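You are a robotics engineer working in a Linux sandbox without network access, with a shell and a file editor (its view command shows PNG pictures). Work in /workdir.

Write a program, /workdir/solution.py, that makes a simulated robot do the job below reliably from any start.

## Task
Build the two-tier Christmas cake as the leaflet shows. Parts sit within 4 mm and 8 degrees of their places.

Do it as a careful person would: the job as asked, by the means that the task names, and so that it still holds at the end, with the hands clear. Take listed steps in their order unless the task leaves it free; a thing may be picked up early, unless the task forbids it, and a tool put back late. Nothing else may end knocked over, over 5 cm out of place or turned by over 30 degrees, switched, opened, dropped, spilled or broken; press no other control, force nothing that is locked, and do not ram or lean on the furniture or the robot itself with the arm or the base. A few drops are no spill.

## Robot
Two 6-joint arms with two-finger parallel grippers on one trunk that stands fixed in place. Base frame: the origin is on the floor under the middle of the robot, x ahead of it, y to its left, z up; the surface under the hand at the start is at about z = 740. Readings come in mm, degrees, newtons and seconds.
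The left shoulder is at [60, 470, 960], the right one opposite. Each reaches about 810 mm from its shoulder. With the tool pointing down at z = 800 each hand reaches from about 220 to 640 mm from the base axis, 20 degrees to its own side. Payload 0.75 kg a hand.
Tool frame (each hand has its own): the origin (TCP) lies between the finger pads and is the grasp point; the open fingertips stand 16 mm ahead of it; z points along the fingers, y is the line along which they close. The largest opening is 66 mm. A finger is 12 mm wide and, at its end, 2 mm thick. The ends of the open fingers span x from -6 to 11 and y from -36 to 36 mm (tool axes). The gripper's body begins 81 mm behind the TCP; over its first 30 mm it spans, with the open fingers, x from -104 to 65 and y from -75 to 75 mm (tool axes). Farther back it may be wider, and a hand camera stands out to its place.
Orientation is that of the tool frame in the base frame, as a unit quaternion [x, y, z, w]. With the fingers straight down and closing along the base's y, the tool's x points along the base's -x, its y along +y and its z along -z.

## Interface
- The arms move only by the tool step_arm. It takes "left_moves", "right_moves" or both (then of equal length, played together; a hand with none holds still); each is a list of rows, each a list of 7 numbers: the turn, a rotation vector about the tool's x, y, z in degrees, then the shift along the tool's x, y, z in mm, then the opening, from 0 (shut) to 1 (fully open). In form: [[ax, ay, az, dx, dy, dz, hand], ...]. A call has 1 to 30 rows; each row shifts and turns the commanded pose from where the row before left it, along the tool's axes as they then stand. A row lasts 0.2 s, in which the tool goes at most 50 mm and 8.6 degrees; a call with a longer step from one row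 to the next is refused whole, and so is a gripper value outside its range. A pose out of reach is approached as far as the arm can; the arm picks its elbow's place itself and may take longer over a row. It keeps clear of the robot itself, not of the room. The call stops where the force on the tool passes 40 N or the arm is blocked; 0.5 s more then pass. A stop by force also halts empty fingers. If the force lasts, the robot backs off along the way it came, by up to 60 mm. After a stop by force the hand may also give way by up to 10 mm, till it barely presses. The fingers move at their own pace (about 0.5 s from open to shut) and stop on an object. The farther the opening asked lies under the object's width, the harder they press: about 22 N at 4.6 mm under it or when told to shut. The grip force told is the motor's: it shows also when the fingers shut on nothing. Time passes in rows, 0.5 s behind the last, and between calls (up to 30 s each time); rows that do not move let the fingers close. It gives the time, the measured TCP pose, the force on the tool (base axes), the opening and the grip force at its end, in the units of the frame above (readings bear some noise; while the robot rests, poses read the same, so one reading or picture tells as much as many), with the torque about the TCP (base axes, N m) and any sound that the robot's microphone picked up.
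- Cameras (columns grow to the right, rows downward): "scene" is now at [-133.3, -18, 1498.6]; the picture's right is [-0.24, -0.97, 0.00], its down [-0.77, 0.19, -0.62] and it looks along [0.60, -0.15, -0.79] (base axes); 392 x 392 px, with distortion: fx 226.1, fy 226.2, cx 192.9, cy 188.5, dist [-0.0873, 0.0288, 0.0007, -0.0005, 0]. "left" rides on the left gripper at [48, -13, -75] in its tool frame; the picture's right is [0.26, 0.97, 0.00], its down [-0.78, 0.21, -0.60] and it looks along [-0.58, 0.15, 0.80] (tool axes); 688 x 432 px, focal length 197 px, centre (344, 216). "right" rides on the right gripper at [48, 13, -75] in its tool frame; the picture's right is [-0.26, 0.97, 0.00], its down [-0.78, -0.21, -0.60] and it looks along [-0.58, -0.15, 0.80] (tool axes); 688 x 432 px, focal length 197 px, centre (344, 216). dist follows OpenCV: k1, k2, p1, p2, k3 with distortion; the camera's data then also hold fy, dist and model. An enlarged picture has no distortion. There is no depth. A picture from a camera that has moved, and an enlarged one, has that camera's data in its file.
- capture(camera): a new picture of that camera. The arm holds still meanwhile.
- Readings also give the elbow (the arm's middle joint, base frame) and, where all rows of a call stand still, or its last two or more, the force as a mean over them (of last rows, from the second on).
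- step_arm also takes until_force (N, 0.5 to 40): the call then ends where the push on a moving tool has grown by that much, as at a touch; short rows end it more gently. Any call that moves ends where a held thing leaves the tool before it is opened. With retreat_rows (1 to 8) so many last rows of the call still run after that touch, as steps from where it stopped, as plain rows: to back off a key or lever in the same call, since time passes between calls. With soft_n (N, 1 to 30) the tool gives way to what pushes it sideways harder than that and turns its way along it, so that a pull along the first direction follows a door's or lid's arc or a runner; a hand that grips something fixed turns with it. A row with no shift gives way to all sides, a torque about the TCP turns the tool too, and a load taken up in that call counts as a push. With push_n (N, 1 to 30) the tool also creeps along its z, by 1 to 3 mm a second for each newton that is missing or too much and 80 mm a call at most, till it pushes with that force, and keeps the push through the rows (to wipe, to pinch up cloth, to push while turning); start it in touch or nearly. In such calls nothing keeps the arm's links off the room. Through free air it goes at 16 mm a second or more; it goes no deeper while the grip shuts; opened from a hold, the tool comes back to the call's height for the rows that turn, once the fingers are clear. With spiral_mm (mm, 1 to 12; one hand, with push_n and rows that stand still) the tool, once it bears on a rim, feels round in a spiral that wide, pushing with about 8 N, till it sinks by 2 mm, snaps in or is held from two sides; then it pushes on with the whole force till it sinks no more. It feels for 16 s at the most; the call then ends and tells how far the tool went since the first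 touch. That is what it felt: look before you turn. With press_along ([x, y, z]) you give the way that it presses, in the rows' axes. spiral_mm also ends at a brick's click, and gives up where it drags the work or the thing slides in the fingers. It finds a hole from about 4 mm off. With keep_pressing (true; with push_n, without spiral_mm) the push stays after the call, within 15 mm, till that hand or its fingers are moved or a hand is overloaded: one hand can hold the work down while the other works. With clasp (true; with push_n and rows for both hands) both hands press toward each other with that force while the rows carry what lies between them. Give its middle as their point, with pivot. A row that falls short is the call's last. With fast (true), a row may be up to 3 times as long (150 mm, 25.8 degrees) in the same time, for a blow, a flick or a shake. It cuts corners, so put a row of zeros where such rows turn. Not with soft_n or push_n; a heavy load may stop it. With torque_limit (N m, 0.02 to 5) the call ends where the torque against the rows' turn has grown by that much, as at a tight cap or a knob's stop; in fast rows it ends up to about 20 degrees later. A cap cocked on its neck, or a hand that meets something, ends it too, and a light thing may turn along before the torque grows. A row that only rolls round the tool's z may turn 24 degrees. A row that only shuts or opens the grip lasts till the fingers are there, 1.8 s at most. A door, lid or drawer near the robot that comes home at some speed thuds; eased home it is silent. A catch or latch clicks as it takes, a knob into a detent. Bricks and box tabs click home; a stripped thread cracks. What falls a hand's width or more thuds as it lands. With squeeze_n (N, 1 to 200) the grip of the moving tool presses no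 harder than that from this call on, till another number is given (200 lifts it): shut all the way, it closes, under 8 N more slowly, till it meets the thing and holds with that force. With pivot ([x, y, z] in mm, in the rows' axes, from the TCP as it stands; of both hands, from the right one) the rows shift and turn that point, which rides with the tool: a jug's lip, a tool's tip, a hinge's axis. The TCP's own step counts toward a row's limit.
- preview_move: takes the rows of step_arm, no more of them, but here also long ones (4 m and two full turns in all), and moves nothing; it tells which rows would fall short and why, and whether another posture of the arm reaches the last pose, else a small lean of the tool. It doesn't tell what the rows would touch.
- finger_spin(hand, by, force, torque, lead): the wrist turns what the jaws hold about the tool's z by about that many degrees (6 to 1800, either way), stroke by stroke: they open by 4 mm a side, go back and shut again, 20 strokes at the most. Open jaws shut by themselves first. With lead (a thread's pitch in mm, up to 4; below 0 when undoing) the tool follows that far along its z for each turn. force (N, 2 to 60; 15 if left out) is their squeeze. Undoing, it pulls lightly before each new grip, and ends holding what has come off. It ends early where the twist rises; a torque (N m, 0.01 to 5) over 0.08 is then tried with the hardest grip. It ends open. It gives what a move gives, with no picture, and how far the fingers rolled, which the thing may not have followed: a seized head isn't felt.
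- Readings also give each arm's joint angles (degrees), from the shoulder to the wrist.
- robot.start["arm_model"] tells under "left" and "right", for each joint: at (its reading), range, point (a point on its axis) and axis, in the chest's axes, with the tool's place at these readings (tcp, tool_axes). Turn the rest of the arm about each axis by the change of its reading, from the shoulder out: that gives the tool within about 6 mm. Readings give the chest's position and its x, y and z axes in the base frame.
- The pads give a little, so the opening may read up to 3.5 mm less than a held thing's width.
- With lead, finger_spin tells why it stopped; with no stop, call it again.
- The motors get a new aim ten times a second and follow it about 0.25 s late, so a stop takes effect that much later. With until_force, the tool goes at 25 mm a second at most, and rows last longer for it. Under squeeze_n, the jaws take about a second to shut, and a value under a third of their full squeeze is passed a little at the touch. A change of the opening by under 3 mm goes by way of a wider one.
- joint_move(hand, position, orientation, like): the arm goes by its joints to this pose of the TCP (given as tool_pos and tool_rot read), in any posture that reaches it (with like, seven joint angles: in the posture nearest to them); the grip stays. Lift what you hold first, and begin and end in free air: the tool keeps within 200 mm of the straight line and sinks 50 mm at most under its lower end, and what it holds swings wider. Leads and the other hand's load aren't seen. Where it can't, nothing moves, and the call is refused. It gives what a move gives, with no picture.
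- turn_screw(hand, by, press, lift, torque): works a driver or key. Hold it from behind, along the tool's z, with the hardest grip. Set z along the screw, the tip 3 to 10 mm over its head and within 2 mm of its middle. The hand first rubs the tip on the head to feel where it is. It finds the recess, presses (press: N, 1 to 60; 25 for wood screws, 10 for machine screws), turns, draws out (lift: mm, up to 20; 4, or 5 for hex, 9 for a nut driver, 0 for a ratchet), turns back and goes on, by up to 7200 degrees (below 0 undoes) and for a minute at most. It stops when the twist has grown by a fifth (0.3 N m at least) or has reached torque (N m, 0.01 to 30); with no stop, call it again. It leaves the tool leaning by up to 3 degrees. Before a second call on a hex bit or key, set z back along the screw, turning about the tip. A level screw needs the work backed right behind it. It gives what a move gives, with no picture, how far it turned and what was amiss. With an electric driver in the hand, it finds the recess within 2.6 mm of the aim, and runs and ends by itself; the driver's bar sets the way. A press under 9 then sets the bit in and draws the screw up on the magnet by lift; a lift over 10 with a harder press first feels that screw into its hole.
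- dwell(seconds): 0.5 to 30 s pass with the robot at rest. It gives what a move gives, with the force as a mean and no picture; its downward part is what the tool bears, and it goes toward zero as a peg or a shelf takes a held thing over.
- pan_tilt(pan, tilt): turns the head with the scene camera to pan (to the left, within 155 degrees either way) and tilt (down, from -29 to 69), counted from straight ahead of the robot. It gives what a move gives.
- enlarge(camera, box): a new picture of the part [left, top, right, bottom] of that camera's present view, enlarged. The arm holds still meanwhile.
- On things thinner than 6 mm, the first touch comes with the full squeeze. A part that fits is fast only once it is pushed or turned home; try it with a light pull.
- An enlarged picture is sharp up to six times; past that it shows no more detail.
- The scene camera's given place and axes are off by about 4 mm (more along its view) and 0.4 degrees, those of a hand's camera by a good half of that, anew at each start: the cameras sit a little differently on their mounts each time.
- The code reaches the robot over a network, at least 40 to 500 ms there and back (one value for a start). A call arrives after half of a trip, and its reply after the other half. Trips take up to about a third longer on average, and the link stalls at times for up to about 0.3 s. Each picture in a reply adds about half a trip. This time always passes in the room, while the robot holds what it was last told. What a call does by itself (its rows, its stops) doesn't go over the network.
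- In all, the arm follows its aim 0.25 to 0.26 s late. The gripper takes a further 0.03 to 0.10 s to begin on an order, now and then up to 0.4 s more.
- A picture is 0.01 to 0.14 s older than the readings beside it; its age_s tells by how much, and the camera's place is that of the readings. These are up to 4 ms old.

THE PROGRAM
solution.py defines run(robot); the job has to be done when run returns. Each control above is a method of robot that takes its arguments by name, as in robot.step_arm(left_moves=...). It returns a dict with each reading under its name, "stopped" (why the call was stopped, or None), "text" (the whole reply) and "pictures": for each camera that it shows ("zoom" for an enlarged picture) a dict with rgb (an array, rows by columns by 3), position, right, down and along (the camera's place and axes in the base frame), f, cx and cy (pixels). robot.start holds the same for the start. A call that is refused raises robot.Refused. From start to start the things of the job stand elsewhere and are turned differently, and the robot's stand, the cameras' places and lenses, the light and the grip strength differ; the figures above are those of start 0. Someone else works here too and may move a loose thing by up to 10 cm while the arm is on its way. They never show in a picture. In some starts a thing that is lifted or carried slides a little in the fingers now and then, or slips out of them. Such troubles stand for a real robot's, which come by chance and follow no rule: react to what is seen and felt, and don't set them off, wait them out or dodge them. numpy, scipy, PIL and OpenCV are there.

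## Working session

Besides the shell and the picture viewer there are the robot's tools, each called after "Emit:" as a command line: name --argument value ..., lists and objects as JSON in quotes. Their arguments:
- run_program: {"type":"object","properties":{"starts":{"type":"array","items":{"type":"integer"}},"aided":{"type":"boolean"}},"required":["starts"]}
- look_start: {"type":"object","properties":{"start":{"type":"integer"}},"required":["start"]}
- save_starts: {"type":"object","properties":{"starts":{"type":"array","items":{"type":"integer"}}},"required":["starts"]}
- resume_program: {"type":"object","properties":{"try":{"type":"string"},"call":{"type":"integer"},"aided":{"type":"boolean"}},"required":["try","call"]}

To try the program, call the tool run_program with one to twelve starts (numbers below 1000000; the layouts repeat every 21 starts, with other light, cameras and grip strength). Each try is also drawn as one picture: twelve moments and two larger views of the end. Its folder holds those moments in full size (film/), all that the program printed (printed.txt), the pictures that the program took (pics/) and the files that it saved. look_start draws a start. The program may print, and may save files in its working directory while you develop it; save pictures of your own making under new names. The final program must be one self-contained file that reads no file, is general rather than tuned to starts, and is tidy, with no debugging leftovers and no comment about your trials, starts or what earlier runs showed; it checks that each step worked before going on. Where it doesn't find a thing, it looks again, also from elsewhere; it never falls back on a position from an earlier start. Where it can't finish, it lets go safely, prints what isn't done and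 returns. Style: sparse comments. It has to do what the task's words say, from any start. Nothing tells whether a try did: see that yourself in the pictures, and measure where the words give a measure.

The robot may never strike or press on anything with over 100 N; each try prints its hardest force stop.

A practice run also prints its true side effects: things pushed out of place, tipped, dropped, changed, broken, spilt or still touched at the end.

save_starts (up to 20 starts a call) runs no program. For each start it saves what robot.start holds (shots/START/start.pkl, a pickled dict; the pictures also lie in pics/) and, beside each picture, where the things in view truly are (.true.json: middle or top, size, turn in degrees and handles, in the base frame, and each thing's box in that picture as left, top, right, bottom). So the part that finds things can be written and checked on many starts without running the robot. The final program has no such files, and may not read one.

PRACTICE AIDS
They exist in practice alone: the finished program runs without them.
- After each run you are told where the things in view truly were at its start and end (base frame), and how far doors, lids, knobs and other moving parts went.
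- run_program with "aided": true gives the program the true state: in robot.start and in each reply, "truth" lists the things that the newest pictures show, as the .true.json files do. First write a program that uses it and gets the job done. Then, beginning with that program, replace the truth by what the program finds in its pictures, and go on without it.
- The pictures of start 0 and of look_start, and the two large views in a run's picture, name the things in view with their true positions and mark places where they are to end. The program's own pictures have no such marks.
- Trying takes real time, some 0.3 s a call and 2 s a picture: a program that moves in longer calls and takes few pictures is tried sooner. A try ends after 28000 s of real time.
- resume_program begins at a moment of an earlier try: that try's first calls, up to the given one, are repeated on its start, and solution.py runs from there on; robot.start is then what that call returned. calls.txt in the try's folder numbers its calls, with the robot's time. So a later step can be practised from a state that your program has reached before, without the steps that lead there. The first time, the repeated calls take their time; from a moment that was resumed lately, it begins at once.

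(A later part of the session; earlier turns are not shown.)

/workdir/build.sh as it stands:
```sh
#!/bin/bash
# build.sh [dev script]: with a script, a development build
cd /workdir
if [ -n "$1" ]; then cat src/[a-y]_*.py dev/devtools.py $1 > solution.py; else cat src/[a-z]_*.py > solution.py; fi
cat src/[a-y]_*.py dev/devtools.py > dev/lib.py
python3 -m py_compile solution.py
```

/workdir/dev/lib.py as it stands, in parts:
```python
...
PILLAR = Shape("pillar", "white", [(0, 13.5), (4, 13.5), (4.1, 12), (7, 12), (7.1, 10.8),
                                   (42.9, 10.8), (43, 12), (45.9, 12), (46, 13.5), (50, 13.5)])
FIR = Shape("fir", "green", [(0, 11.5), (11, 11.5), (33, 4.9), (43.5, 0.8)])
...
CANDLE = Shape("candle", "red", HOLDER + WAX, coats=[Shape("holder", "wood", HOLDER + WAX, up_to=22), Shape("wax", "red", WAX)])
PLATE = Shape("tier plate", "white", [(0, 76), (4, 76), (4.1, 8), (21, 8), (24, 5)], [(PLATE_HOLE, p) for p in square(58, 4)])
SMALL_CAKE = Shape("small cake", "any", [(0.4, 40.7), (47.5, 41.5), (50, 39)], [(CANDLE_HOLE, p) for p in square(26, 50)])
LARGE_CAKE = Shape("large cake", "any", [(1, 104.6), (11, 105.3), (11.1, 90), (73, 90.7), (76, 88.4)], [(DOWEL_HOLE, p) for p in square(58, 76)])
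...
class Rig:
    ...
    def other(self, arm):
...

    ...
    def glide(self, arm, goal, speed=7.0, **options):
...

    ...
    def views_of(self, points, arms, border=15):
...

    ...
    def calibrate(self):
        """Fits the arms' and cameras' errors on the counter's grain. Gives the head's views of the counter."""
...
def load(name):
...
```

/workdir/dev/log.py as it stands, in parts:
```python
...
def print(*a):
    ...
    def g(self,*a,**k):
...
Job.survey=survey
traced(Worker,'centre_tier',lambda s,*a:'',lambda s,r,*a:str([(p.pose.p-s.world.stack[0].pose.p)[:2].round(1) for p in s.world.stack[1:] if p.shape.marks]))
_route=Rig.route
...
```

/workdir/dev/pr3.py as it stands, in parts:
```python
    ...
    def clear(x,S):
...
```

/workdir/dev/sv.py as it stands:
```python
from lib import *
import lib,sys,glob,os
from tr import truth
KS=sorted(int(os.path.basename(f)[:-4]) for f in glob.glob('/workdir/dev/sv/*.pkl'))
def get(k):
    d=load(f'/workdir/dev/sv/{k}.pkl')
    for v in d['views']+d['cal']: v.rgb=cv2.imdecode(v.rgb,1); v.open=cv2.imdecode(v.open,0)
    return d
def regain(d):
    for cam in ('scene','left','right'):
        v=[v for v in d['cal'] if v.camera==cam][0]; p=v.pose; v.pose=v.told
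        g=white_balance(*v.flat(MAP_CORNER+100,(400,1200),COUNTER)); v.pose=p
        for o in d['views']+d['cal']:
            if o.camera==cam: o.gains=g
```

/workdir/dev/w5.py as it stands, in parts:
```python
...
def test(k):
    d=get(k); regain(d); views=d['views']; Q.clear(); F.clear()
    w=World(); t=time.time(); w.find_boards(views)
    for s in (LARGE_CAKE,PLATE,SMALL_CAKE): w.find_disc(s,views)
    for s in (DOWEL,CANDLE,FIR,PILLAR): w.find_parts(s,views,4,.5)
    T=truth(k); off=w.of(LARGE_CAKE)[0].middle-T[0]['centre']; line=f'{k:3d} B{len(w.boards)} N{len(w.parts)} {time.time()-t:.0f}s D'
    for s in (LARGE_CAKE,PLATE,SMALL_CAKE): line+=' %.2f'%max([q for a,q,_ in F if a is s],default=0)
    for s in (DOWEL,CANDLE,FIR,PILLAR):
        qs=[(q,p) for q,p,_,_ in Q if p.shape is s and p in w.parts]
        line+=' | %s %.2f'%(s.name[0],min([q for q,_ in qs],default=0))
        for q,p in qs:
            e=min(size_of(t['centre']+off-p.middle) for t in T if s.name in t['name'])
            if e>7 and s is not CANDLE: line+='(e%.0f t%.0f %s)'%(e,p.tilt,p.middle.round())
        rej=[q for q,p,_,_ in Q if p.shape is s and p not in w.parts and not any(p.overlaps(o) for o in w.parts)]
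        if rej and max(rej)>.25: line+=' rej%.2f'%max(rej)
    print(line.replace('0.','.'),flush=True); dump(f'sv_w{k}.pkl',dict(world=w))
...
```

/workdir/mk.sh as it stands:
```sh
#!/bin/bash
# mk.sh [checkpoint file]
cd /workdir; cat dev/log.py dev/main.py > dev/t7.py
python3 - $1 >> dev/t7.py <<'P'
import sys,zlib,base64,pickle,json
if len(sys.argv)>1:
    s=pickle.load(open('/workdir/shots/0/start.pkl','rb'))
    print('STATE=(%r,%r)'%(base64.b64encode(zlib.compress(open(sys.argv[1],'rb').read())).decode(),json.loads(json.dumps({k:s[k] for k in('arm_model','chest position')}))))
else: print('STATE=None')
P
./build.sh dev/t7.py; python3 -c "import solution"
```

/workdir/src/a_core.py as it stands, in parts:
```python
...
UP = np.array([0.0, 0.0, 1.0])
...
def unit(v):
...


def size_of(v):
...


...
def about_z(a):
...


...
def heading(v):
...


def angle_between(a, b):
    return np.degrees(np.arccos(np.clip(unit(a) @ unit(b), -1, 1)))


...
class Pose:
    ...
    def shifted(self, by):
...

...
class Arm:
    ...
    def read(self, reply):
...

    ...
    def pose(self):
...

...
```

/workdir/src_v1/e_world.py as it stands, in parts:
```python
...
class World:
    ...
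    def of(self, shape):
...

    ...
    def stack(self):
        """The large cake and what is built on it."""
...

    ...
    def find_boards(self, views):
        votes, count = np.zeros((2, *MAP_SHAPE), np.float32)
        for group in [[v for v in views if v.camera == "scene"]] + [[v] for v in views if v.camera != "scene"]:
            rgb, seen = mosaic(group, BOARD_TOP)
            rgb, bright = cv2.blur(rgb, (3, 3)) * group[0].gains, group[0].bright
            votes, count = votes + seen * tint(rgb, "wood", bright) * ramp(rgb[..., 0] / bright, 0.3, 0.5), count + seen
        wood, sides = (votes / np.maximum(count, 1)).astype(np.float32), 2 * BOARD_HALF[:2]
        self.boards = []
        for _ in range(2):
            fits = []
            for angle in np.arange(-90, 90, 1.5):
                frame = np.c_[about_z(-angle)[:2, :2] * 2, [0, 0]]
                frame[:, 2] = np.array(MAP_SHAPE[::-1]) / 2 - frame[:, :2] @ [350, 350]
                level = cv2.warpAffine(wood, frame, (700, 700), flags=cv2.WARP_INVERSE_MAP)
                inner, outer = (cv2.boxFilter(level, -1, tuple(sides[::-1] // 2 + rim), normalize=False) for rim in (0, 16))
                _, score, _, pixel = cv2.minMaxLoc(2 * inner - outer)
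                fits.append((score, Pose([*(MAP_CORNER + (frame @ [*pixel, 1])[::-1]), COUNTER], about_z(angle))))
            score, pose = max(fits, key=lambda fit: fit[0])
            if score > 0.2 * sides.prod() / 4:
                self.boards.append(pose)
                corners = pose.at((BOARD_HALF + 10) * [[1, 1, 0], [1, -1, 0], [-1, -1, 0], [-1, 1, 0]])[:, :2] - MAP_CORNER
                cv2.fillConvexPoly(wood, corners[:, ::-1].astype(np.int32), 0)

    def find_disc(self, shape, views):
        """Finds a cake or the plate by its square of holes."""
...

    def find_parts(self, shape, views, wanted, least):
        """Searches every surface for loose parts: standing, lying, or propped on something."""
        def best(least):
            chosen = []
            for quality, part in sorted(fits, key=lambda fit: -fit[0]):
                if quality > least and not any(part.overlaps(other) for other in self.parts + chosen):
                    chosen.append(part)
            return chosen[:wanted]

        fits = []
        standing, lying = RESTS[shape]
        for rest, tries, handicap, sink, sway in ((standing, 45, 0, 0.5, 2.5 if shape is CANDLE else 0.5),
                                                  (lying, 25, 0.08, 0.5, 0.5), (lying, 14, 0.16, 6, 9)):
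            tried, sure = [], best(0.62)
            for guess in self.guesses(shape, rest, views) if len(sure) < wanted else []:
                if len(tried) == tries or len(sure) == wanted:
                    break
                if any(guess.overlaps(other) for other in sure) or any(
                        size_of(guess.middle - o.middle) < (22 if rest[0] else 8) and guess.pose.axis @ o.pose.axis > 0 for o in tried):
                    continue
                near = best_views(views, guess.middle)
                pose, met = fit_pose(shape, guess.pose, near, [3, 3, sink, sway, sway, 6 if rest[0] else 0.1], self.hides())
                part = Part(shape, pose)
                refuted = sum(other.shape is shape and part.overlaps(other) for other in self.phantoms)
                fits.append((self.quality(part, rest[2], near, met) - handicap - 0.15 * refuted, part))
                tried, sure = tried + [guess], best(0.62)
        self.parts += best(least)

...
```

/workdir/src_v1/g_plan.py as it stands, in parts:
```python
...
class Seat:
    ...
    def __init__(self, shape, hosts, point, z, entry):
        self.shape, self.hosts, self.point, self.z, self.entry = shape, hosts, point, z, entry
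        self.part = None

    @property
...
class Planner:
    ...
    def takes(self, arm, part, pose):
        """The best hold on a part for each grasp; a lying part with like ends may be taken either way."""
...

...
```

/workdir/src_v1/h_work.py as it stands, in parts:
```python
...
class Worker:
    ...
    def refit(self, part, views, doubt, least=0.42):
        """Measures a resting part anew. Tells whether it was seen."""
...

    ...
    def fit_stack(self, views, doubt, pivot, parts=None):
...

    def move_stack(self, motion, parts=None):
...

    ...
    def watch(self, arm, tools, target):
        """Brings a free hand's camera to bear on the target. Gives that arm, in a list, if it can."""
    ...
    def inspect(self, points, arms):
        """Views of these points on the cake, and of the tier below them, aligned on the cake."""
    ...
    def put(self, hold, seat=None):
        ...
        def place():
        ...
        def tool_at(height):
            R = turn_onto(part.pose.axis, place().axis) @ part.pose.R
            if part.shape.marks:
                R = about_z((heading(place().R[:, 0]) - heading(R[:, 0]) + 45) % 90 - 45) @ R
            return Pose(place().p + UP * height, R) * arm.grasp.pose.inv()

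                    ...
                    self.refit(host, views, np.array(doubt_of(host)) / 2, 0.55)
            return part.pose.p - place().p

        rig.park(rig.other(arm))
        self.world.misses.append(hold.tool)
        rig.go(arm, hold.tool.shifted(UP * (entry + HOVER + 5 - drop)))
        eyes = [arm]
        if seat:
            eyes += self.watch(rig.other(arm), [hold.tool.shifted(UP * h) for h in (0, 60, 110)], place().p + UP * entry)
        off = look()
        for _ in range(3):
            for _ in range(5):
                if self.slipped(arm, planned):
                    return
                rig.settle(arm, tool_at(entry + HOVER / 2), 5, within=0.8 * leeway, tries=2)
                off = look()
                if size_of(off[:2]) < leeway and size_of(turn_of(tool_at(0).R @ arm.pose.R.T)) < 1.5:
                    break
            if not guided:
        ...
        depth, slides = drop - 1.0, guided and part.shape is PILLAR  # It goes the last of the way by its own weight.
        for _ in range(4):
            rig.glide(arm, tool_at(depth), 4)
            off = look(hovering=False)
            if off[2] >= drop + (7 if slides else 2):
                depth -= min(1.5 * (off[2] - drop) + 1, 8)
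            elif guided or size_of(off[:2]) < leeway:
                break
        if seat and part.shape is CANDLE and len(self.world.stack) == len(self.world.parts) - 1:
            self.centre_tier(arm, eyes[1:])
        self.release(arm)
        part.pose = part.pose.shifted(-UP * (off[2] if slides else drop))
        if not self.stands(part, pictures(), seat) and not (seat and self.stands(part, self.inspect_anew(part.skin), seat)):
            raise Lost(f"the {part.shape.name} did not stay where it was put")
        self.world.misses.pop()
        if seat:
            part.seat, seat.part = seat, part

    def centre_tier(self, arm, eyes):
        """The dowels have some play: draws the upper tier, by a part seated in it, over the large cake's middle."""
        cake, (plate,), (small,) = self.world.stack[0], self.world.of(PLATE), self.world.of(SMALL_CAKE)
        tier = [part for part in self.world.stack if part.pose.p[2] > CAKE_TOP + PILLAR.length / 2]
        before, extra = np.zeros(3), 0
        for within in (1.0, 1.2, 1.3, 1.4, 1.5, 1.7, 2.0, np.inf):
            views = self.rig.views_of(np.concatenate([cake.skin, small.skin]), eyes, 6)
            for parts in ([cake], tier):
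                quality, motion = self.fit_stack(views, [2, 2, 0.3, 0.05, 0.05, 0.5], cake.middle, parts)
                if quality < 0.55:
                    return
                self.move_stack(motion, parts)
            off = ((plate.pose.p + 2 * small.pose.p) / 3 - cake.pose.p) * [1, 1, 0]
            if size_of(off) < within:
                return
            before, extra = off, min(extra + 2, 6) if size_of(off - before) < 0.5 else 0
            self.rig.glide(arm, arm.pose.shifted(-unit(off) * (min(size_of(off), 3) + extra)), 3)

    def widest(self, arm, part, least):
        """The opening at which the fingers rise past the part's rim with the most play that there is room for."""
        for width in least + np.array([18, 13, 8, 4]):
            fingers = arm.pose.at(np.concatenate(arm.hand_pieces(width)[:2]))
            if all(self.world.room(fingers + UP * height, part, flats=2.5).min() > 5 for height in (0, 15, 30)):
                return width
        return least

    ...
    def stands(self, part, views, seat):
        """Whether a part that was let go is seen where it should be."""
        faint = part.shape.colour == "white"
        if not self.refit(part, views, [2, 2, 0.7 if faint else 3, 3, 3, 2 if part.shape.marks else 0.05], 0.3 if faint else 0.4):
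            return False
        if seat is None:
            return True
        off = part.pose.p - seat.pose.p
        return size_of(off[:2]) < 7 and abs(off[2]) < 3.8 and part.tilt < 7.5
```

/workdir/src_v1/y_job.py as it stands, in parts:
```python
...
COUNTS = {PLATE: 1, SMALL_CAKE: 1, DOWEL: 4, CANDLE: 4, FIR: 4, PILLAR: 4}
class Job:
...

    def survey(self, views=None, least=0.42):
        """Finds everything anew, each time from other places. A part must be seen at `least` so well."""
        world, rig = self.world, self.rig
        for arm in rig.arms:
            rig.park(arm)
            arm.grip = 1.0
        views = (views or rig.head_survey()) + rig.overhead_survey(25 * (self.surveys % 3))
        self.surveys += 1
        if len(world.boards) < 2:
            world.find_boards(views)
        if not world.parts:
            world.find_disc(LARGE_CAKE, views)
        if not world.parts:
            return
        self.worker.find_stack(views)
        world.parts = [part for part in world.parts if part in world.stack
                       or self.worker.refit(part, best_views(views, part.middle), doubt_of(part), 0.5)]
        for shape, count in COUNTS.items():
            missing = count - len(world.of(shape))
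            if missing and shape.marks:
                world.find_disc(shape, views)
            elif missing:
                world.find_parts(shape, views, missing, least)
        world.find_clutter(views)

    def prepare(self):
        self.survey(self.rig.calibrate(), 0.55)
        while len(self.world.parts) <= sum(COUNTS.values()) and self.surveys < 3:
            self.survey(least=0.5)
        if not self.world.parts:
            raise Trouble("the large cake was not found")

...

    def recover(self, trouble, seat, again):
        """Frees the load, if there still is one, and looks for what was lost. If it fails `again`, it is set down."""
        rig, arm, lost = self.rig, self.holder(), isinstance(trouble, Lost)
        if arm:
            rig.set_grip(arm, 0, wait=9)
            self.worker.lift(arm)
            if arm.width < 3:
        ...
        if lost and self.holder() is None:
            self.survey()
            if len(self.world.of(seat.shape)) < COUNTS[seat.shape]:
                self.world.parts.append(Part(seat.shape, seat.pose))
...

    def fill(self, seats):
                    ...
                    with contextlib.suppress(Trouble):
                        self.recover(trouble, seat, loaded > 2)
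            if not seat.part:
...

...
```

```bash
cd /workdir && python - <<'E'
def sub(f,a,b):
    s=open(f).read(); assert s.count(a)==1,(f,a,s.count(a)); open(f,'w').write(s.replace(a,b))
H='src/h_work.py'; Y='src/y_job.py'; W='src/e_world.py'
s=open(H).read(); a=s.index('    def centre_tier'); b=s.index('    def widest')
s=s[:a]+'''    def centre_tier(self, arm, eyes):
        """The upper tier has some play: draws the small cake, by the candle in the fingers, square over the large one."""
        groups = [[part for part in self.world.stack if part.shape in shapes]
                  for shapes in ([LARGE_CAKE], [PLATE, FIR], [SMALL_CAKE, CANDLE])]
        cake, plate, small = (self.world.of(shape)[0] for shape in (LARGE_CAKE, PLATE, SMALL_CAKE))
        before, extra = np.zeros(3), 0
        for within in (1.0, 1.1, 1.2, 1.3, 1.4, 1.6, 1.8, 2.0, np.inf):
            views = self.rig.views_of(np.concatenate([cake.skin, small.skin]), eyes, 6)
            for parts, twist in zip(groups, (0.3, 0.5, 3)):
                quality, motion = self.fit_stack(views, [2, 2, 0.3, 0.05, 0.05, twist], cake.middle, parts)
                if quality < 0.5:
                    return
                self.move_stack(motion, parts)
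            lever = (arm.load.pose.p - small.pose.p) * [1, 1, 0]
            shift = ((plate.pose.p + 2 * small.pose.p) / 3 - cake.pose.p) * [1, 1, 0]
            twist = np.radians(twist_between(cake.pose.R, small.pose.R))
            off = 0.4 * shift + 0.6 * unit(lever) * (unit(lever) @ shift) + twist * np.cross(UP, lever)
            if size_of(off) < within:
                return
            before, extra = off, min(extra + 1.5, 6) if size_of(off - before) < 0.5 else 0
            self.rig.glide(arm, arm.pose.shifted(-unit(off) * (min(size_of(off), 3) + extra)), 3)

'''+s[b:]
open(H,'w').write(s)
sub(H,'''about_z((heading(place().R[:, 0]) - heading(R[:, 0]) + 45) % 90 - 45) @ R''','''about_z(twist_between(R, place().R)) @ R''')
sub('src/a_core.py','''def angle_between(a, b):''','''def twist_between(a, b):
    """The turn about the vertical from one frame to another, where quarter turns make no difference."""
    return (heading(b[:, 0]) - heading(a[:, 0]) + 45) % 90 - 45


def angle_between(a, b):''')
sub(H,'''        if seat and part.shape is CANDLE and len(self.world.stack) == len(self.world.parts) - 1:
''','''        if seat and part.shape is CANDLE and sum(other.shape is CANDLE for other in self.world.stack) >= 2:
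''')
sub(H,'''            eyes += self.watch(rig.other(arm)''','''            seat.tried = True
            eyes += self.watch(rig.other(arm)''')
sub('src/g_plan.py','''        self.part = None
''','''        self.part, self.tried = None, False
''')
sub(H,'''        faint = part.shape.colour == "white"
        if not self.refit(part, views, [2, 2, 0.7 if faint else 3, 3, 3, 2 if part.shape.marks else 0.05], 0.3 if faint else 0.4):
''','''        doubt = [2, 2, 0.7 if part.shape.colour == "white" else 3, 3, 3, 2 if part.shape.marks else 0.05]
        if not self.refit(part, views, doubt, 0.58 if part.shape.marks else 0.3 if part.shape is PILLAR else 0.4):
''')
sub(Y,'''    def survey(self, views=None, least=0.42):
        """Finds everything anew, each time from other places. A part must be seen at `least` so well."""''',
'''    def survey(self, effort, views=None):
        """Finds everything anew, each time from other places."""''')
sub(Y,'''        if len(world.boards) < 2:
            world.find_boards(views)
''','''        world.find_boards(views)
''')
sub(Y,'world.find_parts(shape, views, missing, least)','world.find_parts(shape, views, missing, effort)')
sub(Y,'self.survey(self.rig.calibrate(), 0.55)','self.survey(1, self.rig.calibrate())')
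sub(Y,'self.survey(least=0.5)','self.survey(2)')
sub(Y,'def recover(self, trouble, seat, again):','def recover(self, trouble, seat, again, effort):')
sub(Y,'''            self.survey()
            if len(self.world.of(seat.shape)) < COUNTS[seat.shape]:''','''            self.survey(effort)
            if seat.tried and len(self.world.of(seat.shape)) < COUNTS[seat.shape]:''')
sub(Y,'self.recover(trouble, seat, loaded > 2)','self.recover(trouble, seat, loaded > 2, 3 + troubles // 4)')
sub(Y,'''                return
            self.survey()''','''                return
            self.survey(3)''')
sub(W,'''    def find_parts(self, shape, views, wanted, least):
        """Searches every surface for loose parts: standing, lying, or propped on something."""''',
'''    def find_parts(self, shape, views, wanted, effort):
        """Searches every surface for loose parts: standing, lying, or propped on something.
        The greater the effort (1 to 5), the more places it tries and the fainter a sighting it takes."""''')
sub(W,'if len(tried) == tries or','if len(tried) == tries * min(effort, 3) or')
sub(W,'self.parts += best(least)','self.parts += best(0.62 - 0.06 * effort)')
sub(W,'''        self.boards = []
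        for _ in range(2):''','''        boards = []
        for _ in range(2):''')
sub(W,'                self.boards.append(pose)','                boards.append(pose)')
sub(W,'''                cv2.fillConvexPoly(wood, corners[:, ::-1].astype(np.int32), 0)
''','''                cv2.fillConvexPoly(wood, corners[:, ::-1].astype(np.int32), 0)
        self.boards = max(boards, self.boards, key=len)
''')
sub('dev/log.py',"str([(p.pose.p-s.world.stack[0].pose.p)[:2].round(1) for p in s.world.stack[1:] if p.shape.marks])","str([((p.pose.p-s.world.stack[0].pose.p)[:2].round(1).tolist(),round(float(twist_between(s.world.stack[0].pose.R,p.pose.R)),1)) for p in s.world.stack[1:] if p.shape.marks])")
E
./build.sh; cd dev; sed -i 's/w.find_parts(s,views,4,.5)/w.find_parts(s,views,4,2)/' w5.py; cat > w9.py <<'E'
from sv import *
import inspect,textwrap
src=textwrap.dedent(inspect.getsource(World.find_boards)).replace('range(2)','range(3)').replace('if score > 0.2 * sides.prod() / 4:','S.append(score/(sides.prod()/4))\n        if 1:')
S=[]; g=dict(vars(lib)); g['S']=S; exec(src,g)
for k in KS[int(sys.argv[1])::2]:
    d=get(k); regain(d); S.clear(); w=World(); g['find_boards'](w,d['views']); print(k,np.round(S,2),end='; ')
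E
(python w9.py 0 > c1.txt & python w9.py 1 > c2.txt; wait); cat c1.txt c2.txt; cat fake.py | head -80
```

```text
22 [0.88 0.77 0.16]; 24 [0.9  0.71 0.15]; 27 [0.9  0.77 0.16]; 29 [0.92 0.72 0.15]; 31 [0.9  0.75 0.17]; 33 [0.91 0.71 0.15]; 36 [0.86 0.69 0.16]; 38 [0.89 0.7  0.14]; 40 [0.86 0.69 0.16]; 42 [0.92 0.77 0.15]; 45 [0.89 0.67 0.15]; 47 [0.89 0.71 0.15]; 49 [0.89 0.65 0.15]; 54 [0.9  0.71 0.15]; 58 [0.91 0.71 0.15]; 61 [0.91 0.73 0.16]; 68 [0.89 0.69 0.16]; 76 [0.91 0.64 0.16]; 100 [0.91 0.72 0.15]; 102 [0.9  0.67 0.16]; 104 [0.78 0.67 0.16]; 106 [0.86 0.68 0.17]; 108 [0.9  0.7  0.15]; 110 [0.9  0.71 0.15]; 23 [0.89 0.71 0.15]; 26 [0.9  0.73 0.15]; 28 [0.9  0.68 0.15]; 30 [0.9  0.76 0.15]; 32 [0.85 0.72 0.15]; 35 [0.91 0.68 0.17]; 37 [0.92 0.72 0.16]; 39 [0.83 0.62 0.15]; 41 [0.9  0.69 0.15]; 43 [0.89 0.78 0.17]; 46 [0.9  0.68 0.16]; 48 [0.89 0.76 0.16]; 52 [0.79 0.62 0.17]; 56 [0.91 0.7  0.16]; 59 [0.89 0.7  0.14]; 62 [0.88 0.66 0.15]; 69 [0.89 0.77 0.16]; 97 [0.92 0.68 0.16]; 101 [0.9  0.7  0.14]; 103 [0.91 0.72 0.16]; 105 [0.92 0.76 0.15]; 107 [0.89 0.69 0.16]; 109 [0.9  0.68 0.16]; 111 [0.89 0.77 0.15]; """Control-flow test: kinematic robot, perfect vision."""
import sys,types,os,pickle,traceback
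sys.path.insert(0,'/workdir/dev')
import lib
from lib import *
from sim import world_of,st,desc
class Ref(Exception): pass
class Fake:
    Refused=Ref
    def __init__(s): s.start=st; s.calls=0; s.pics=0; s.t=0
    def bind(s,rig):
        s.rig=rig; s.q={a.name:a.q.copy() for a in rig.arms}; s.cmd={a.name:a.forward(a.q) for a in rig.arms}; s.w={a.name:66 for a in rig.arms}; s.want={}
    def reply(s):
        r=dict(stopped=None,clock=s.t)
        for n in s.q:
            r[n+'_joint angles']=np.insert(s.q[n]-[0.04,-0.18,0.2,-0.1,0,0.1],2,0); r[n+'_gripper_width']=s.w[n]; r[n+'_force']=[0,0,0]
        s.calls+=1; return r
    def drive(s,a,aim):
        l=a.learnt; a.learnt=l*0; lo,hi=a.edges(s.q[a.name]); a.learnt=l
        s.q[a.name]=np.clip(s.q[a.name],aim-hi,aim-lo)
    def step_arm(s,left_moves=None,right_moves=None,**k):
        for a,rows in zip(s.rig.arms,(left_moves,right_moves)):
            for r in rows or []:
                if size_of(r[:3])>8.6 or size_of(r[3:6])>50: raise Ref('row steps farther')
                s.cmd[a.name]=s.cmd[a.name]*Pose(r[3:6],turn(r[:3])); c=s.cmd[a.name]; aim=a.inverse(c.p,c.R)
                if not np.isfinite(aim).all(): print('  !! out of reach'); continue
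                s.drive(a,aim); s.w[a.name]=r[6]*66 if r[6]>0 else s.want.get(a.name,0)
        s.t+=0.2*len(left_moves or right_moves)+0.7
        return s.reply()
    def joint_move(s,hand,position,like,orientation):
        a=getattr(s.rig,hand); q=np.delete(like,2); s.cmd[hand]=a.forward(q); s.drive(a,q); s.t+=1.5; return s.reply()
def main(k,ck=None):
    f=Fake(); job=Job(f); w=world_of(k%21); job.world.__dict__.update(w.__dict__); w=job.world; rig=job.rig
    for p in w.parts: p.seat=None
    if ck:
        d=load(ck); w.parts=[]
        for s,pose,seated in d['parts']: w.parts.append(Part(s,pose)); w.parts[-1].seat=seated or None
        w.boards=d['boards']; w.clutter=d['clutter'].astype(float)
        for a,x in zip(rig.arms,d['arms']): a.__dict__.update(x)
        adv=Job.advance
        def advance(self,seat):
            for p in w.parts:
                if p.seat is True and p.shape is seat.shape and size_of(p.pose.p-seat.pose.p)<8: p.seat,seat.part=seat,p; return
            adv(self,seat)
        job.advance=types.MethodType(advance,job)
    f.bind(rig)
    if not w.of(PLATE):
        COUNTS[PLATE]=1
        print('no plate in the truth'); return
    def view(cam,pose): return types.SimpleNamespace(camera=cam,pose=pose,f=500,soft=np.full((50,50,3),80,np.float32),project=lambda p:np.full(np.shape(p)[:-1]+(2,),20.),shows=lambda p:np.ones(np.shape(p)[:-1],bool))
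    rig.head=view('scene',Pose([-133,-18,1498]))
    def hv(arm,points=None): f.pics+=1; f.t+=.5; rig.track_loads(); return view(arm.name,arm.pose*arm.eye)
    def sv(c,s): f.pics+=1; f.t+=.5; return view('scene',rig.head.pose)
    rig.hand_view=hv; rig.head_view=sv
    lib.fit_motion=lambda b,v,d,p,a=None:(STILL,np.full(len(v),.8))
    job.prepare=lambda:[rig.jump(a,a.q if ck else rig.parked(a)) for a in rig.arms]
    job.survey=lambda *a:[rig.park(a) for a in rig.arms]
    g=Worker.grip
    def grip(s,part,hold,look): f.want[hold.arm.name]=hold.grasp.width; return g(s,part,hold,look)
    job.worker.grip=types.MethodType(grip,job.worker)
    wt=Worker.watch
    def watch(s,*a):
        r=wt(s,*a)
        if not r: print('  no watcher',[p.shape.name for p in w.stack][-1:],len(w.stack))
        return r
    job.worker.watch=types.MethodType(watch,job.worker)
    sd=Worker.stands
    def stands(s,part,v,seat):
        if seat and part.shape is FIR: part.pose.p[2]=seat.z
        return sd(s,part,v,seat)
    job.worker.stands=types.MethodType(stands,job.worker)
    t=time.time()
    try: job.build()
    except Trouble as e: print('GAVE UP',e)
    job.stand_down(); job.report(); print(k,'calls',f.calls,'pics',f.pics,'t %.0f'%f.t,'cpu %.0f'%(time.time()-t),flush=True)
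    return job
if __name__=='__main__':
    for k in sys.argv[1].split(','):
        try: main(int(k))
        except Exception: traceback.print_exc()
```

```bash
cd /workdir && sed -i 's/if score > 0.2 \* sides.prod/if score > 0.3 * sides.prod/' src/e_world.py && ./build.sh && cd dev && python fake.py 20 2>&1 | tail -5; cd ..; ./mk.sh
```

```text
the cake is built
20 calls 335 pics 472 t 1201 cpu 82
```

Emit:
run_program --starts '[104,106,102,109,108,100]'

```text
start 104: the program ran to its end; ended at 1737 s after 1093 calls; force stops 0; side effects: none; picture: runs/030_start104/film.png
truly, at the start (base frame, mm): large iced cake middle [517.0, -157.0, 778.0], turned -93.0 degrees; cake dowel middle [550.0, 158.0, 807.0], turned -90.0 degrees; cake pillar middle [638.0, 118.0, 765.0], turned -42.0 degrees; sugar fir middle [405.0, 117.0, 780.0], turned -94.0 degrees; cake candle middle [338.0, 158.0, 776.0], turned -90.0 degrees; cake dowel middle [550.0, 106.0, 807.0], turned -90.0 degrees; cake pillar middle [491.0, 167.0, 783.0], turned 92.0 degrees; sugar fir middle [435.0, 227.0, 762.0], turned -79.0 degrees; cake candle middle [338.0, 106.0, 776.0], turned -90.0 degrees; cake dowel middle [550.0, 54.0, 807.0], turned -90.0 degrees; cake pillar middle [272.0, 40.0, 765.0], turned 58.0 degrees; sugar fir middle [627.0, 205.0, 762.0], turned 142.0 degrees; cake candle middle [340.0, 56.0, 776.0], turned -90.0 degrees; cake dowel middle [550.0, 2.0, 807.0], turned -90.0 degrees; cake pillar middle [293.0, 208.0, 765.0], turned 90.0 degrees; sugar fir middle [494.0, 41.0, 780.0], turned 52.0 degrees
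truly, at the end (base frame, mm): large iced cake middle [517.0, -157.0, 778.0], turned -93.0 degrees; cake pillar middle [477.0, -114.0, 841.0], turned -80.0 degrees; sugar fir middle [560.0, -116.0, 893.0], turned 17.0 degrees; cake candle middle [497.0, -175.0, 936.0], turned -65.0 degrees; sugar fir middle [477.0, -114.0, 893.0], turned -35.0 degrees; cake candle middle [499.0, -138.0, 936.0], turned -37.0 degrees; cake pillar middle [559.0, -117.0, 841.0], turned -100.0 degrees; sugar fir middle [474.0, -196.0, 893.0], turned 128.0 degrees; cake candle middle [534.0, -176.0, 936.0], turned -138.0 degrees; cake pillar middle [474.0, -196.0, 841.0], turned 111.0 degrees; sugar fir middle [556.0, -200.0, 893.0], turned 114.0 degrees; cake candle middle [535.0, -139.0, 936.0], turned -79.0 degrees; tier plate middle [516.0, -156.0, 878.0], turned 178.0 degrees; small iced cake middle [516.0, -157.0, 896.0], turned 88.0 degrees; plate board middle [463.0, -444.0, 749.0], turned -74.0 degrees; little fruit cake middle [573.0, 643.0, 783.0], turned -13.0 degrees
[1737] the cake is built
[1737] seated 18

start 106: the program ran to its end; ended at 1821 s after 1191 calls; force stops 0; side effects: none; picture: runs/030_start106/film.png
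truly, at the start (base frame, mm): large iced cake middle [547.0, -105.0, 778.0], turned -92.0 degrees; cake dowel middle [600.0, 208.0, 807.0], turned -90.0 degrees; cake pillar middle [334.0, 61.0, 765.0], turned 116.0 degrees; sugar fir middle [516.0, 299.0, 762.0], turned 133.0 degrees; cake candle middle [388.0, 208.0, 776.0], turned -90.0 degrees; cake dowel middle [600.0, 156.0, 807.0], turned -90.0 degrees; cake pillar middle [379.0, 302.0, 765.0], turned -134.0 degrees; sugar fir middle [319.0, 223.0, 762.0], turned 77.0 degrees; cake candle middle [388.0, 156.0, 776.0], turned -90.0 degrees; cake dowel middle [600.0, 104.0, 807.0], turned -90.0 degrees; cake pillar middle [485.0, 211.0, 783.0], turned -20.0 degrees; sugar fir middle [661.0, 241.0, 762.0], turned -50.0 degrees; cake candle middle [390.0, 106.0, 776.0], turned -90.0 degrees; cake dowel middle [600.0, 52.0, 807.0], turned -90.0 degrees; cake pillar middle [550.0, 95.0, 783.0], turned 5.0 degrees; sugar fir middle [320.0, 136.0, 762.0], turned 107.0 degrees
truly, at the end (base frame, mm): large iced cake middle [547.0, -105.0, 778.0], turned -92.0 degrees; sugar fir middle [587.0, -148.0, 893.0], turned 145.0 degrees; cake candle middle [528.0, -123.0, 936.0], turned 23.0 degrees; cake pillar middle [504.0, -145.0, 841.0], turned 146.0 degrees; sugar fir middle [504.0, -145.0, 893.0], turned 82.0 degrees; cake candle middle [531.0, -86.0, 936.0], turned -88.0 degrees; sugar fir middle [506.0, -63.0, 893.0], turned -114.0 degrees; cake candle middle [565.0, -124.0, 936.0], turned -119.0 degrees; cake pillar middle [508.0, -63.0, 841.0], turned 34.0 degrees; cake candle middle [567.0, -88.0, 936.0], turned -77.0 degrees; tier plate middle [547.0, -104.0, 878.0], turned 178.0 degrees; small iced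 cake middle [548.0, -105.0, 896.0], turned 87.0 degrees; plate board middle [514.0, -423.0, 749.0], turned -95.0 degrees; little fruit cake middle [623.0, 693.0, 783.0], turned -13.0 degrees
[ 553] trying again: a pillar is not where it was
[1821] the cake is built
[1821] seated 18

start 102: the program ran to its end; ended at 2292 s after 1274 calls; force stops 0; side effects: none; picture: runs/030_start102/film.png
truly, at the start (base frame, mm): large iced cake middle [570.0, -231.0, 778.0], turned -89.0 degrees; cake dowel middle [600.0, 108.0, 807.0], turned -90.0 degrees; cake pillar middle [333.0, 77.0, 765.0], turned -118.0 degrees; sugar fir middle [341.0, -120.0, 762.0], turned 132.0 degrees; cake candle middle [388.0, 108.0, 776.0], turned -90.0 degrees; cake dowel middle [600.0, 56.0, 807.0], turned -90.0 degrees; cake pillar middle [623.0, 167.0, 765.0], turned 29.0 degrees; sugar fir middle [393.0, 171.0, 762.0], turned 5.0 degrees; cake candle middle [388.0, 56.0, 776.0], turned -90.0 degrees; cake dowel middle [600.0, 4.0, 807.0], turned -90.0 degrees; cake pillar middle [558.0, 198.0, 765.0], turned 63.0 degrees; sugar fir middle [567.0, 9.0, 780.0], turned -161.0 degrees; cake candle middle [390.0, 6.0, 776.0], turned -90.0 degrees; cake dowel middle [600.0, -48.0, 807.0], turned -90.0 degrees; cake pillar middle [313.0, -13.0, 765.0], turned -146.0 degrees; sugar fir middle [448.0, 121.0, 780.0], turned 7.0 degrees
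truly, at the end (base frame, mm): large iced cake middle [570.0, -231.0, 778.0], turned -89.0 degrees; sugar fir middle [611.0, -190.0, 893.0], turned 38.0 degrees; cake candle middle [553.0, -248.0, 936.0], turned -65.0 degrees; cake pillar middle [529.0, -272.0, 841.0], turned -47.0 degrees; sugar fir middle [530.0, -271.0, 893.0], turned -111.0 degrees; cake candle middle [552.0, -211.0, 936.0], turned -132.0 degrees; cake pillar middle [528.0, -191.0, 841.0], turned -7.0 degrees; sugar fir middle [612.0, -271.0, 893.0], turned -88.0 degrees; cake candle middle [589.0, -212.0, 936.0], turned -176.0 degrees; sugar fir middle [529.0, -190.0, 893.0], turned -128.0 degrees; cake candle middle [589.0, -248.0, 936.0], turned -67.0 degrees; tier plate middle [570.0, -230.0, 878.0], turned -180.0 degrees; small iced cake middle [571.0, -230.0, 896.0], turned -1.0 degrees; plate board middle [519.0, -534.0, 749.0], turned -110.0 degrees; little fruit cake middle [623.0, 593.0, 783.0], turned -13.0 degrees; little fruit cake middle [623.0, 677.0, 783.0], turned -90.0 degrees
[ 722] trying again: a pillar is not where it was
[2292] the cake is built
[2292] seated 18

start 109: the program ran to its end; ended at 1741 s after 1141 calls; force stops 0; side effects: none; picture: runs/030_start109/film.png
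truly, at the start (base frame, mm): large iced cake middle [566.0, -272.0, 778.0], turned -95.0 degrees; cake dowel middle [600.0, 58.0, 807.0], turned -90.0 degrees; cake pillar middle [412.0, 114.0, 765.0], turned -157.0 degrees; sugar fir middle [329.0, 13.0, 762.0], turned -71.0 degrees; cake candle middle [388.0, 58.0, 776.0], turned -90.0 degrees; cake dowel middle [600.0, 6.0, 807.0], turned -90.0 degrees; cake pillar middle [551.0, 34.0, 783.0], turned -101.0 degrees; sugar fir middle [317.0, 59.0, 762.0], turned 72.0 degrees; cake candle middle [388.0, 6.0, 776.0], turned -90.0 degrees; cake dowel middle [600.0, -46.0, 807.0], turned -90.0 degrees; cake pillar middle [327.0, -102.0, 765.0], turned 95.0 degrees; sugar fir middle [601.0, 142.0, 762.0], turned -60.0 degrees; cake candle middle [390.0, -44.0, 776.0], turned -90.0 degrees; cake dowel middle [600.0, -98.0, 807.0], turned -90.0 degrees; cake pillar middle [634.0, -31.0, 783.0], turned -168.0 degrees; sugar fir middle [456.0, 113.0, 762.0], turned -83.0 degrees
truly, at the end (base frame, mm): large iced cake middle [566.0, -272.0, 778.0], turned -95.0 degrees; cake pillar middle [521.0, -310.0, 841.0], turned -129.0 degrees; sugar fir middle [604.0, -317.0, 893.0], turned 40.0 degrees; cake candle middle [547.0, -290.0, 936.0], turned -60.0 degrees; sugar fir middle [611.0, -235.0, 893.0], turned 105.0 degrees; cake candle middle [552.0, -253.0, 936.0], turned -129.0 degrees; sugar fir middle [522.0, -311.0, 893.0], turned -172.0 degrees; cake candle middle [588.0, -257.0, 936.0], turned -131.0 degrees; cake pillar middle [528.0, -227.0, 841.0], turned 103.0 degrees; sugar fir middle [528.0, -228.0, 893.0], turned 156.0 degrees; cake candle middle [583.0, -294.0, 936.0], turned -51.0 degrees; tier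 plate middle [566.0, -273.0, 878.0], turned 175.0 degrees; small iced cake middle [567.0, -273.0, 896.0], turned 174.0 degrees; plate board middle [516.0, -573.0, 749.0], turned -78.0 degrees; little fruit cake middle [623.0, 627.0, 783.0], turned -90.0 degrees; little fruit cake middle [623.0, 543.0, 783.0], turned -13.0 degrees
[1171] trying again: a fir is not where it was
[1741] the cake is built
[1741] seated 18

start 108: the program ran to its end; ended at 1914 s after 1350 calls; force stops 0; side effects: none; picture: runs/030_start108/film.png
truly, at the start (base frame, mm): large iced cake middle [579.0, -210.0, 778.0], turned -90.0 degrees; cake dowel middle [600.0, 108.0, 807.0], turned -90.0 degrees; cake pillar middle [677.0, 160.0, 765.0], turned -35.0 degrees; sugar fir middle [400.0, 183.0, 762.0], turned 163.0 degrees; cake candle middle [388.0, 108.0, 776.0], turned -90.0 degrees; cake dowel middle [600.0, 56.0, 807.0], turned -90.0 degrees; cake pillar middle [508.0, -2.0, 783.0], turned 88.0 degrees; sugar fir middle [447.0, -2.0, 780.0], turned 92.0 degrees; cake candle middle [388.0, 56.0, 776.0], turned -90.0 degrees; cake dowel middle [600.0, 4.0, 807.0], turned -90.0 degrees; cake pillar middle [374.0, -106.0, 765.0], turned -114.0 degrees; sugar fir middle [533.0, 164.0, 762.0], turned -24.0 degrees; cake candle middle [390.0, 6.0, 776.0], turned -90.0 degrees; cake dowel middle [600.0, -48.0, 807.0], turned -90.0 degrees; cake pillar middle [537.0, 207.0, 765.0], turned -4.0 degrees; sugar fir middle [312.0, 7.0, 762.0], turned 108.0 degrees
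truly, at the end (base frame, mm): large iced cake middle [579.0, -210.0, 778.0], turned -90.0 degrees; cake pillar middle [537.0, -169.0, 841.0], turned -89.0 degrees; sugar fir middle [536.0, -169.0, 893.0], turned 7.0 degrees; cake candle middle [561.0, -190.0, 936.0], turned -151.0 degrees; sugar fir middle [620.0, -250.0, 893.0], turned 75.0 degrees; cake candle middle [560.0, -227.0, 936.0], turned -47.0 degrees; cake pillar middle [619.0, -251.0, 841.0], turned -180.0 degrees; sugar fir middle [537.0, -252.0, 893.0], turned -153.0 degrees; cake candle middle [595.0, -229.0, 936.0], turned -117.0 degrees; cake pillar middle [537.0, -251.0, 841.0], turned -84.0 degrees; sugar fir middle [619.0, -169.0, 893.0], turned 105.0 degrees; cake candle middle [597.0, -192.0, 936.0], turned -57.0 degrees; tier plate middle [577.0, -210.0, 878.0], turned 91.0 degrees; small iced cake middle [578.0, -209.0, 896.0], turned -2.0 degrees; plate board middle [525.0, -540.0, 749.0], turned -96.0 degrees; little fruit cake middle [623.0, 593.0, 783.0], turned -13.0 degrees
[ 782] trying again: a pillar is not where it was
[1914] the cake is built
[1914] seated 18

start 100: the program ran to its end; ended at 1655 s after 1121 calls; force stops 0; side effects: none; picture: runs/030_start100/film.png
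truly, at the start (base frame, mm): large iced cake middle [530.0, -167.0, 778.0], turned -90.0 degrees; cake dowel middle [572.0, 152.0, 807.0], turned -91.0 degrees; cake pillar middle [653.0, 67.0, 752.0], turned -101.0 degrees; sugar fir middle [659.0, 145.0, 748.0], turned 54.0 degrees; cake candle middle [361.0, 154.0, 776.0], turned -90.0 degrees; cake dowel middle [572.0, 100.0, 807.0], turned -91.0 degrees; cake pillar middle [434.0, 23.0, 783.0], turned -91.0 degrees; sugar fir middle [360.0, 219.0, 762.0], turned -171.0 degrees; cake candle middle [360.0, 102.0, 776.0], turned -90.0 degrees; cake dowel middle [571.0, 48.0, 807.0], turned -91.0 degrees; cake pillar middle [314.0, 219.0, 765.0], turned -89.0 degrees; sugar fir middle [259.0, -5.0, 748.0], turned 85.0 degrees; cake candle middle [362.0, 52.0, 776.0], turned -91.0 degrees; cake dowel middle [571.0, -4.0, 807.0], turned -91.0 degrees; cake pillar middle [631.0, 191.0, 765.0], turned 126.0 degrees; sugar fir middle [350.0, -96.0, 762.0], turned -27.0 degrees
truly, at the end (base frame, mm): large iced cake middle [530.0, -167.0, 778.0], turned -90.0 degrees; cake pillar middle [490.0, -208.0, 841.0], turned 107.0 degrees; sugar fir middle [491.0, -209.0, 893.0], turned -137.0 degrees; cake candle middle [513.0, -184.0, 936.0], turned -73.0 degrees; sugar fir middle [572.0, -209.0, 893.0], turned -75.0 degrees; cake candle middle [513.0, -148.0, 936.0], turned -44.0 degrees; cake pillar middle [572.0, -208.0, 841.0], turned -83.0 degrees; sugar fir middle [490.0, -126.0, 893.0], turned -104.0 degrees; cake candle middle [549.0, -184.0, 936.0], turned -126.0 degrees; cake pillar middle [489.0, -127.0, 841.0], turned 56.0 degrees; sugar fir middle [570.0, -124.0, 893.0], turned -102.0 degrees; cake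 candle middle [550.0, -147.0, 936.0], turned -65.0 degrees; tier plate middle [531.0, -167.0, 878.0], turned 91.0 degrees; small iced cake middle [531.0, -166.0, 896.0], turned -180.0 degrees; little fruit cake middle [573.0, 643.0, 783.0], turned -13.0 degrees; plate board middle [470.0, -412.0, 749.0], turned -93.0 degrees
[1655] the cake is built
[1655] seated 18
```

```bash
cd /workdir; cat > dev/err.py <<'E'
"""lines: start cx cy yaw | plate x y yaw | small x y yaw | x y of the other parts"""
import sys,numpy as np
for l in sys.stdin:
    a=[np.array(x.split(),float) for x in l.split('|')]; k,c,yaw=a[0][0],a[0][1:3],a[0][3]
    tw=lambda y:(y-yaw+45)%90-45
    P=a[3].reshape(-1,2)-c; ang=np.radians(yaw+45+90*np.arange(4)); U=np.c_[np.cos(ang),np.sin(ang)]
    e=lambda r:max(np.linalg.norm(U*r-p,axis=1).min() for p in P if abs(np.linalg.norm(p)-r)<15)
    print('%d plate %.1f mm %.0f deg, small %.1f mm %.0f deg, pillars/firs <= %.1f, candles <= %.1f'%(k,np.linalg.norm(a[1][:2]-c),tw(a[1][2]),np.linalg.norm(a[2][:2]-c),tw(a[2][2]),e(58),e(26)))
E
python dev/err.py <<'E'
104 517 -157 -93|516 -156 178|516 -157 88|477 -114 560 -116 497 -175 499 -138 559 -117 474 -196 534 -176 556 -200 535 -139
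106 547 -105 -92|547 -104 178|548 -105 87|587 -148 528 -123 504 -145 531 -86 506 -63 565 -124 508 -63 567 -88
102 570 -231 -89|570 -230 -180|571 -230 -1|611 -190 553 -248 529 -272 530 -271 552 -211 528 -191 612 -271 589 -212 529 -190 589 -248
109 566 -272 -95|566 -273 175|567 -273 174|521 -310 604 -317 547 -290 611 -235 552 -253 522 -311 588 -257 528 -227 528 -228 583 -294
108 579 -210 -90|577 -210 91|578 -209 -2|537 -169 536 -169 561 -190 620 -250 560 -227 619 -251 537 -252 595 -229 537 -251 619 -169 597 -192
100 530 -167 -90|531 -167 91|531 -166 -180|490 -208 491 -209 513 -184 572 -209 513 -148 572 -208 490 -126 549 -184 489 -127 570 -124 550 -147
E
for d in runs/030_start*; do echo $d; sed -n '/centre_tier $/,/centre_tier \[/p' $d/log.txt | grep -E "small cake|centre_tier \[" | sed 's/  */ /g; s/fit [0-9]* small cake \[[^]]*\]//; s/tilt [0-9.]*//' | cut -c1-110; done
```

```text
104 plate 1.4 mm 1 deg, small 1.0 mm 1 deg, pillars/firs <= 2.2, candles <= 1.5
106 plate 1.0 mm 0 deg, small 1.0 mm -1 deg, pillars/firs <= 1.5, candles <= 1.7
102 plate 1.0 mm -1 deg, small 1.4 mm -2 deg, pillars/firs <= 1.7, candles <= 2.1
109 plate 1.0 mm 0 deg, small 1.4 mm -1 deg, pillars/firs <= 1.8, candles <= 2.9
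108 plate 2.0 mm 1 deg, small 1.4 mm -2 deg, pillars/firs <= 2.0, candles <= 2.5
100 plate 1.0 mm 1 deg, small 1.4 mm 0 deg, pillars/firs <= 2.2, candles <= 2.3
runs/030_start100
[1496]  d [-0.9 -0. 0.5] rot [ 0. -0. -0.1]  met [0.92 0.87]
[1496] centre_tier [([0.5, 0.1], 0.5), ([-0.4, 1.0], -0.4)]
[1592]  d [0.2 0.1 0.2] rot [-0. 0. 0.5]  met [0.91 0.89]
[1592] centre_tier [([0.6, 0.0], 0.3), ([-0.0, 1.2], 0.1)]
runs/030_start102
[2101]  d [-0.9 -0.9 0.1] rot [ 0. -0. 1.5]  met [0.92 0.73]
[2109]  d [0.1 0.2 0. ] rot [ 0. -0. -0.1]  met [0.92 0.73]
[2113]  d [1.3 0.2 0. ] rot [ 0. 0. -1.5]  met [0.91 0.77]
[2116]  d [ 0.9 0.4 -0.1] rot [ 0. 0. -1.]  met [0.89 0.76]
[2120]  d [ 0. 0. -0.] rot [ 0. -0. -0.]  met [0.89 0.79]
[2123]  d [ 0.1 -0.1 0. ] rot [ 0. -0. -0.]  met [0.91 0.78]
[2127]  d [1.6 0.1 0. ] rot [ 0. 0. -0.9]  met [0.91 0.74]
[2127] centre_tier [([-0.7, 0.3], -1.0), ([0.5, 1.6], -0.8)]
[2223]  d [-0.7 -0.7 -0.1] rot [ 0. -0. -0.]  met [0.94 0.85]
[2223] centre_tier [([-0.6, 0.2], -1.1), ([0.2, 0.7], -0.3)]
runs/030_start104
[1575]  d [-0.1 0. 0. ] rot [ 0. -0. 0.1]  met [0.87 0.82]
[1582]  d [ 0.3 -0.1 0. ] rot [ 0. -0. -0.2]  met [0.88 0.78]
[1582] centre_tier [([-0.4, 0.5], 0.5), ([-1.0, 0.6], 0.8)]
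[1670]  d [ 0.3 -0.3 0.1] rot [0. 0. 0.6]  met [0.91 0.86]
[1670] centre_tier [([-0.2, 0.4], 0.5), ([-0.5, 0.2], 1.4)]
runs/030_start106
[1661]  d [-1. 0.3 0.1] rot [ 0. -0. 0.9]  met [0.91 0.77]
[1668]  d [0.6 0.4 0. ] rot [ 0. -0. -0.8]  met [0.93 0.82]
[1671]  d [ 0.4 0.1 -0.1] rot [ 0. -0. -0.2]  met [0.91 0.84]
[1674]  d [ 0.9 -0.5 -0. ] rot [ 0. 0. -0.5]  met [0.93 0.86]
[1674] centre_tier [([-0.7, 0.0], 0.2), ([-0.1, 1.0], 0.3)]
[1754]  d [-0.3 -0.8 0. ] rot [ 0. 0. -0.]  met [0.9 0.76]
[1754] centre_tier [([-0.5, 0.1], 0.2), ([0.4, 0.0], 0.2)]
runs/030_start108
[1758]  d [-0.6 -0.2 0.1] rot [ 0. -0. -0.1]  met [0.93 0.66]
[1763]  d [ 0.1 -0.1 -0. ] rot [ 0. -0. -0.3]  met [0.93 0.53]
[1766]  d [1.5 1. 0.1] rot [ 0. 0. -2.3]  met [0.92 0.61]
[1766] centre_tier [([-2.2, -0.4], 0.3), ([-1.8, 0.0], -1.9)]
[1853]  d [0.3 0.2 0. ] rot [0. 0. 0.3]  met [0.93 0.85]
[1859]  d [0.8 0.4 0.1] rot [0. 0. 0.3]  met [0.93 0.83]
[1859] centre_tier [([-1.3, -0.2], 0.5), ([-0.7, 0.6], -0.2)]
runs/030_start109
[1582]  d [-1.6 -0.2 0.1] rot [ 0. -0. 0.4]  met [0.9 0.78]
[1588]  d [0. 0.1 0.1] rot [ 0. -0. -0.2]  met [0.89 0.81]
[1591]  d [1.6 1.2 0. ] rot [ 0. 0. -2.2]  met [0.88 0.77]
[1591] centre_tier [([-1.2, -0.5], 0.1), ([-1.2, -0.7], -1.8)]
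[1677]  d [ 0. -0.3 0.1] rot [ 0. -0. 0.7]  met [0.93 0.82]
[1683]  d [0.7 0.3 0. ] rot [ 0. -0. 0.3]  met [0.95 0.81]
[1683] centre_tier [([-0.6, -0.1], 0.3), ([-0.2, -0.8], -0.8)]
```

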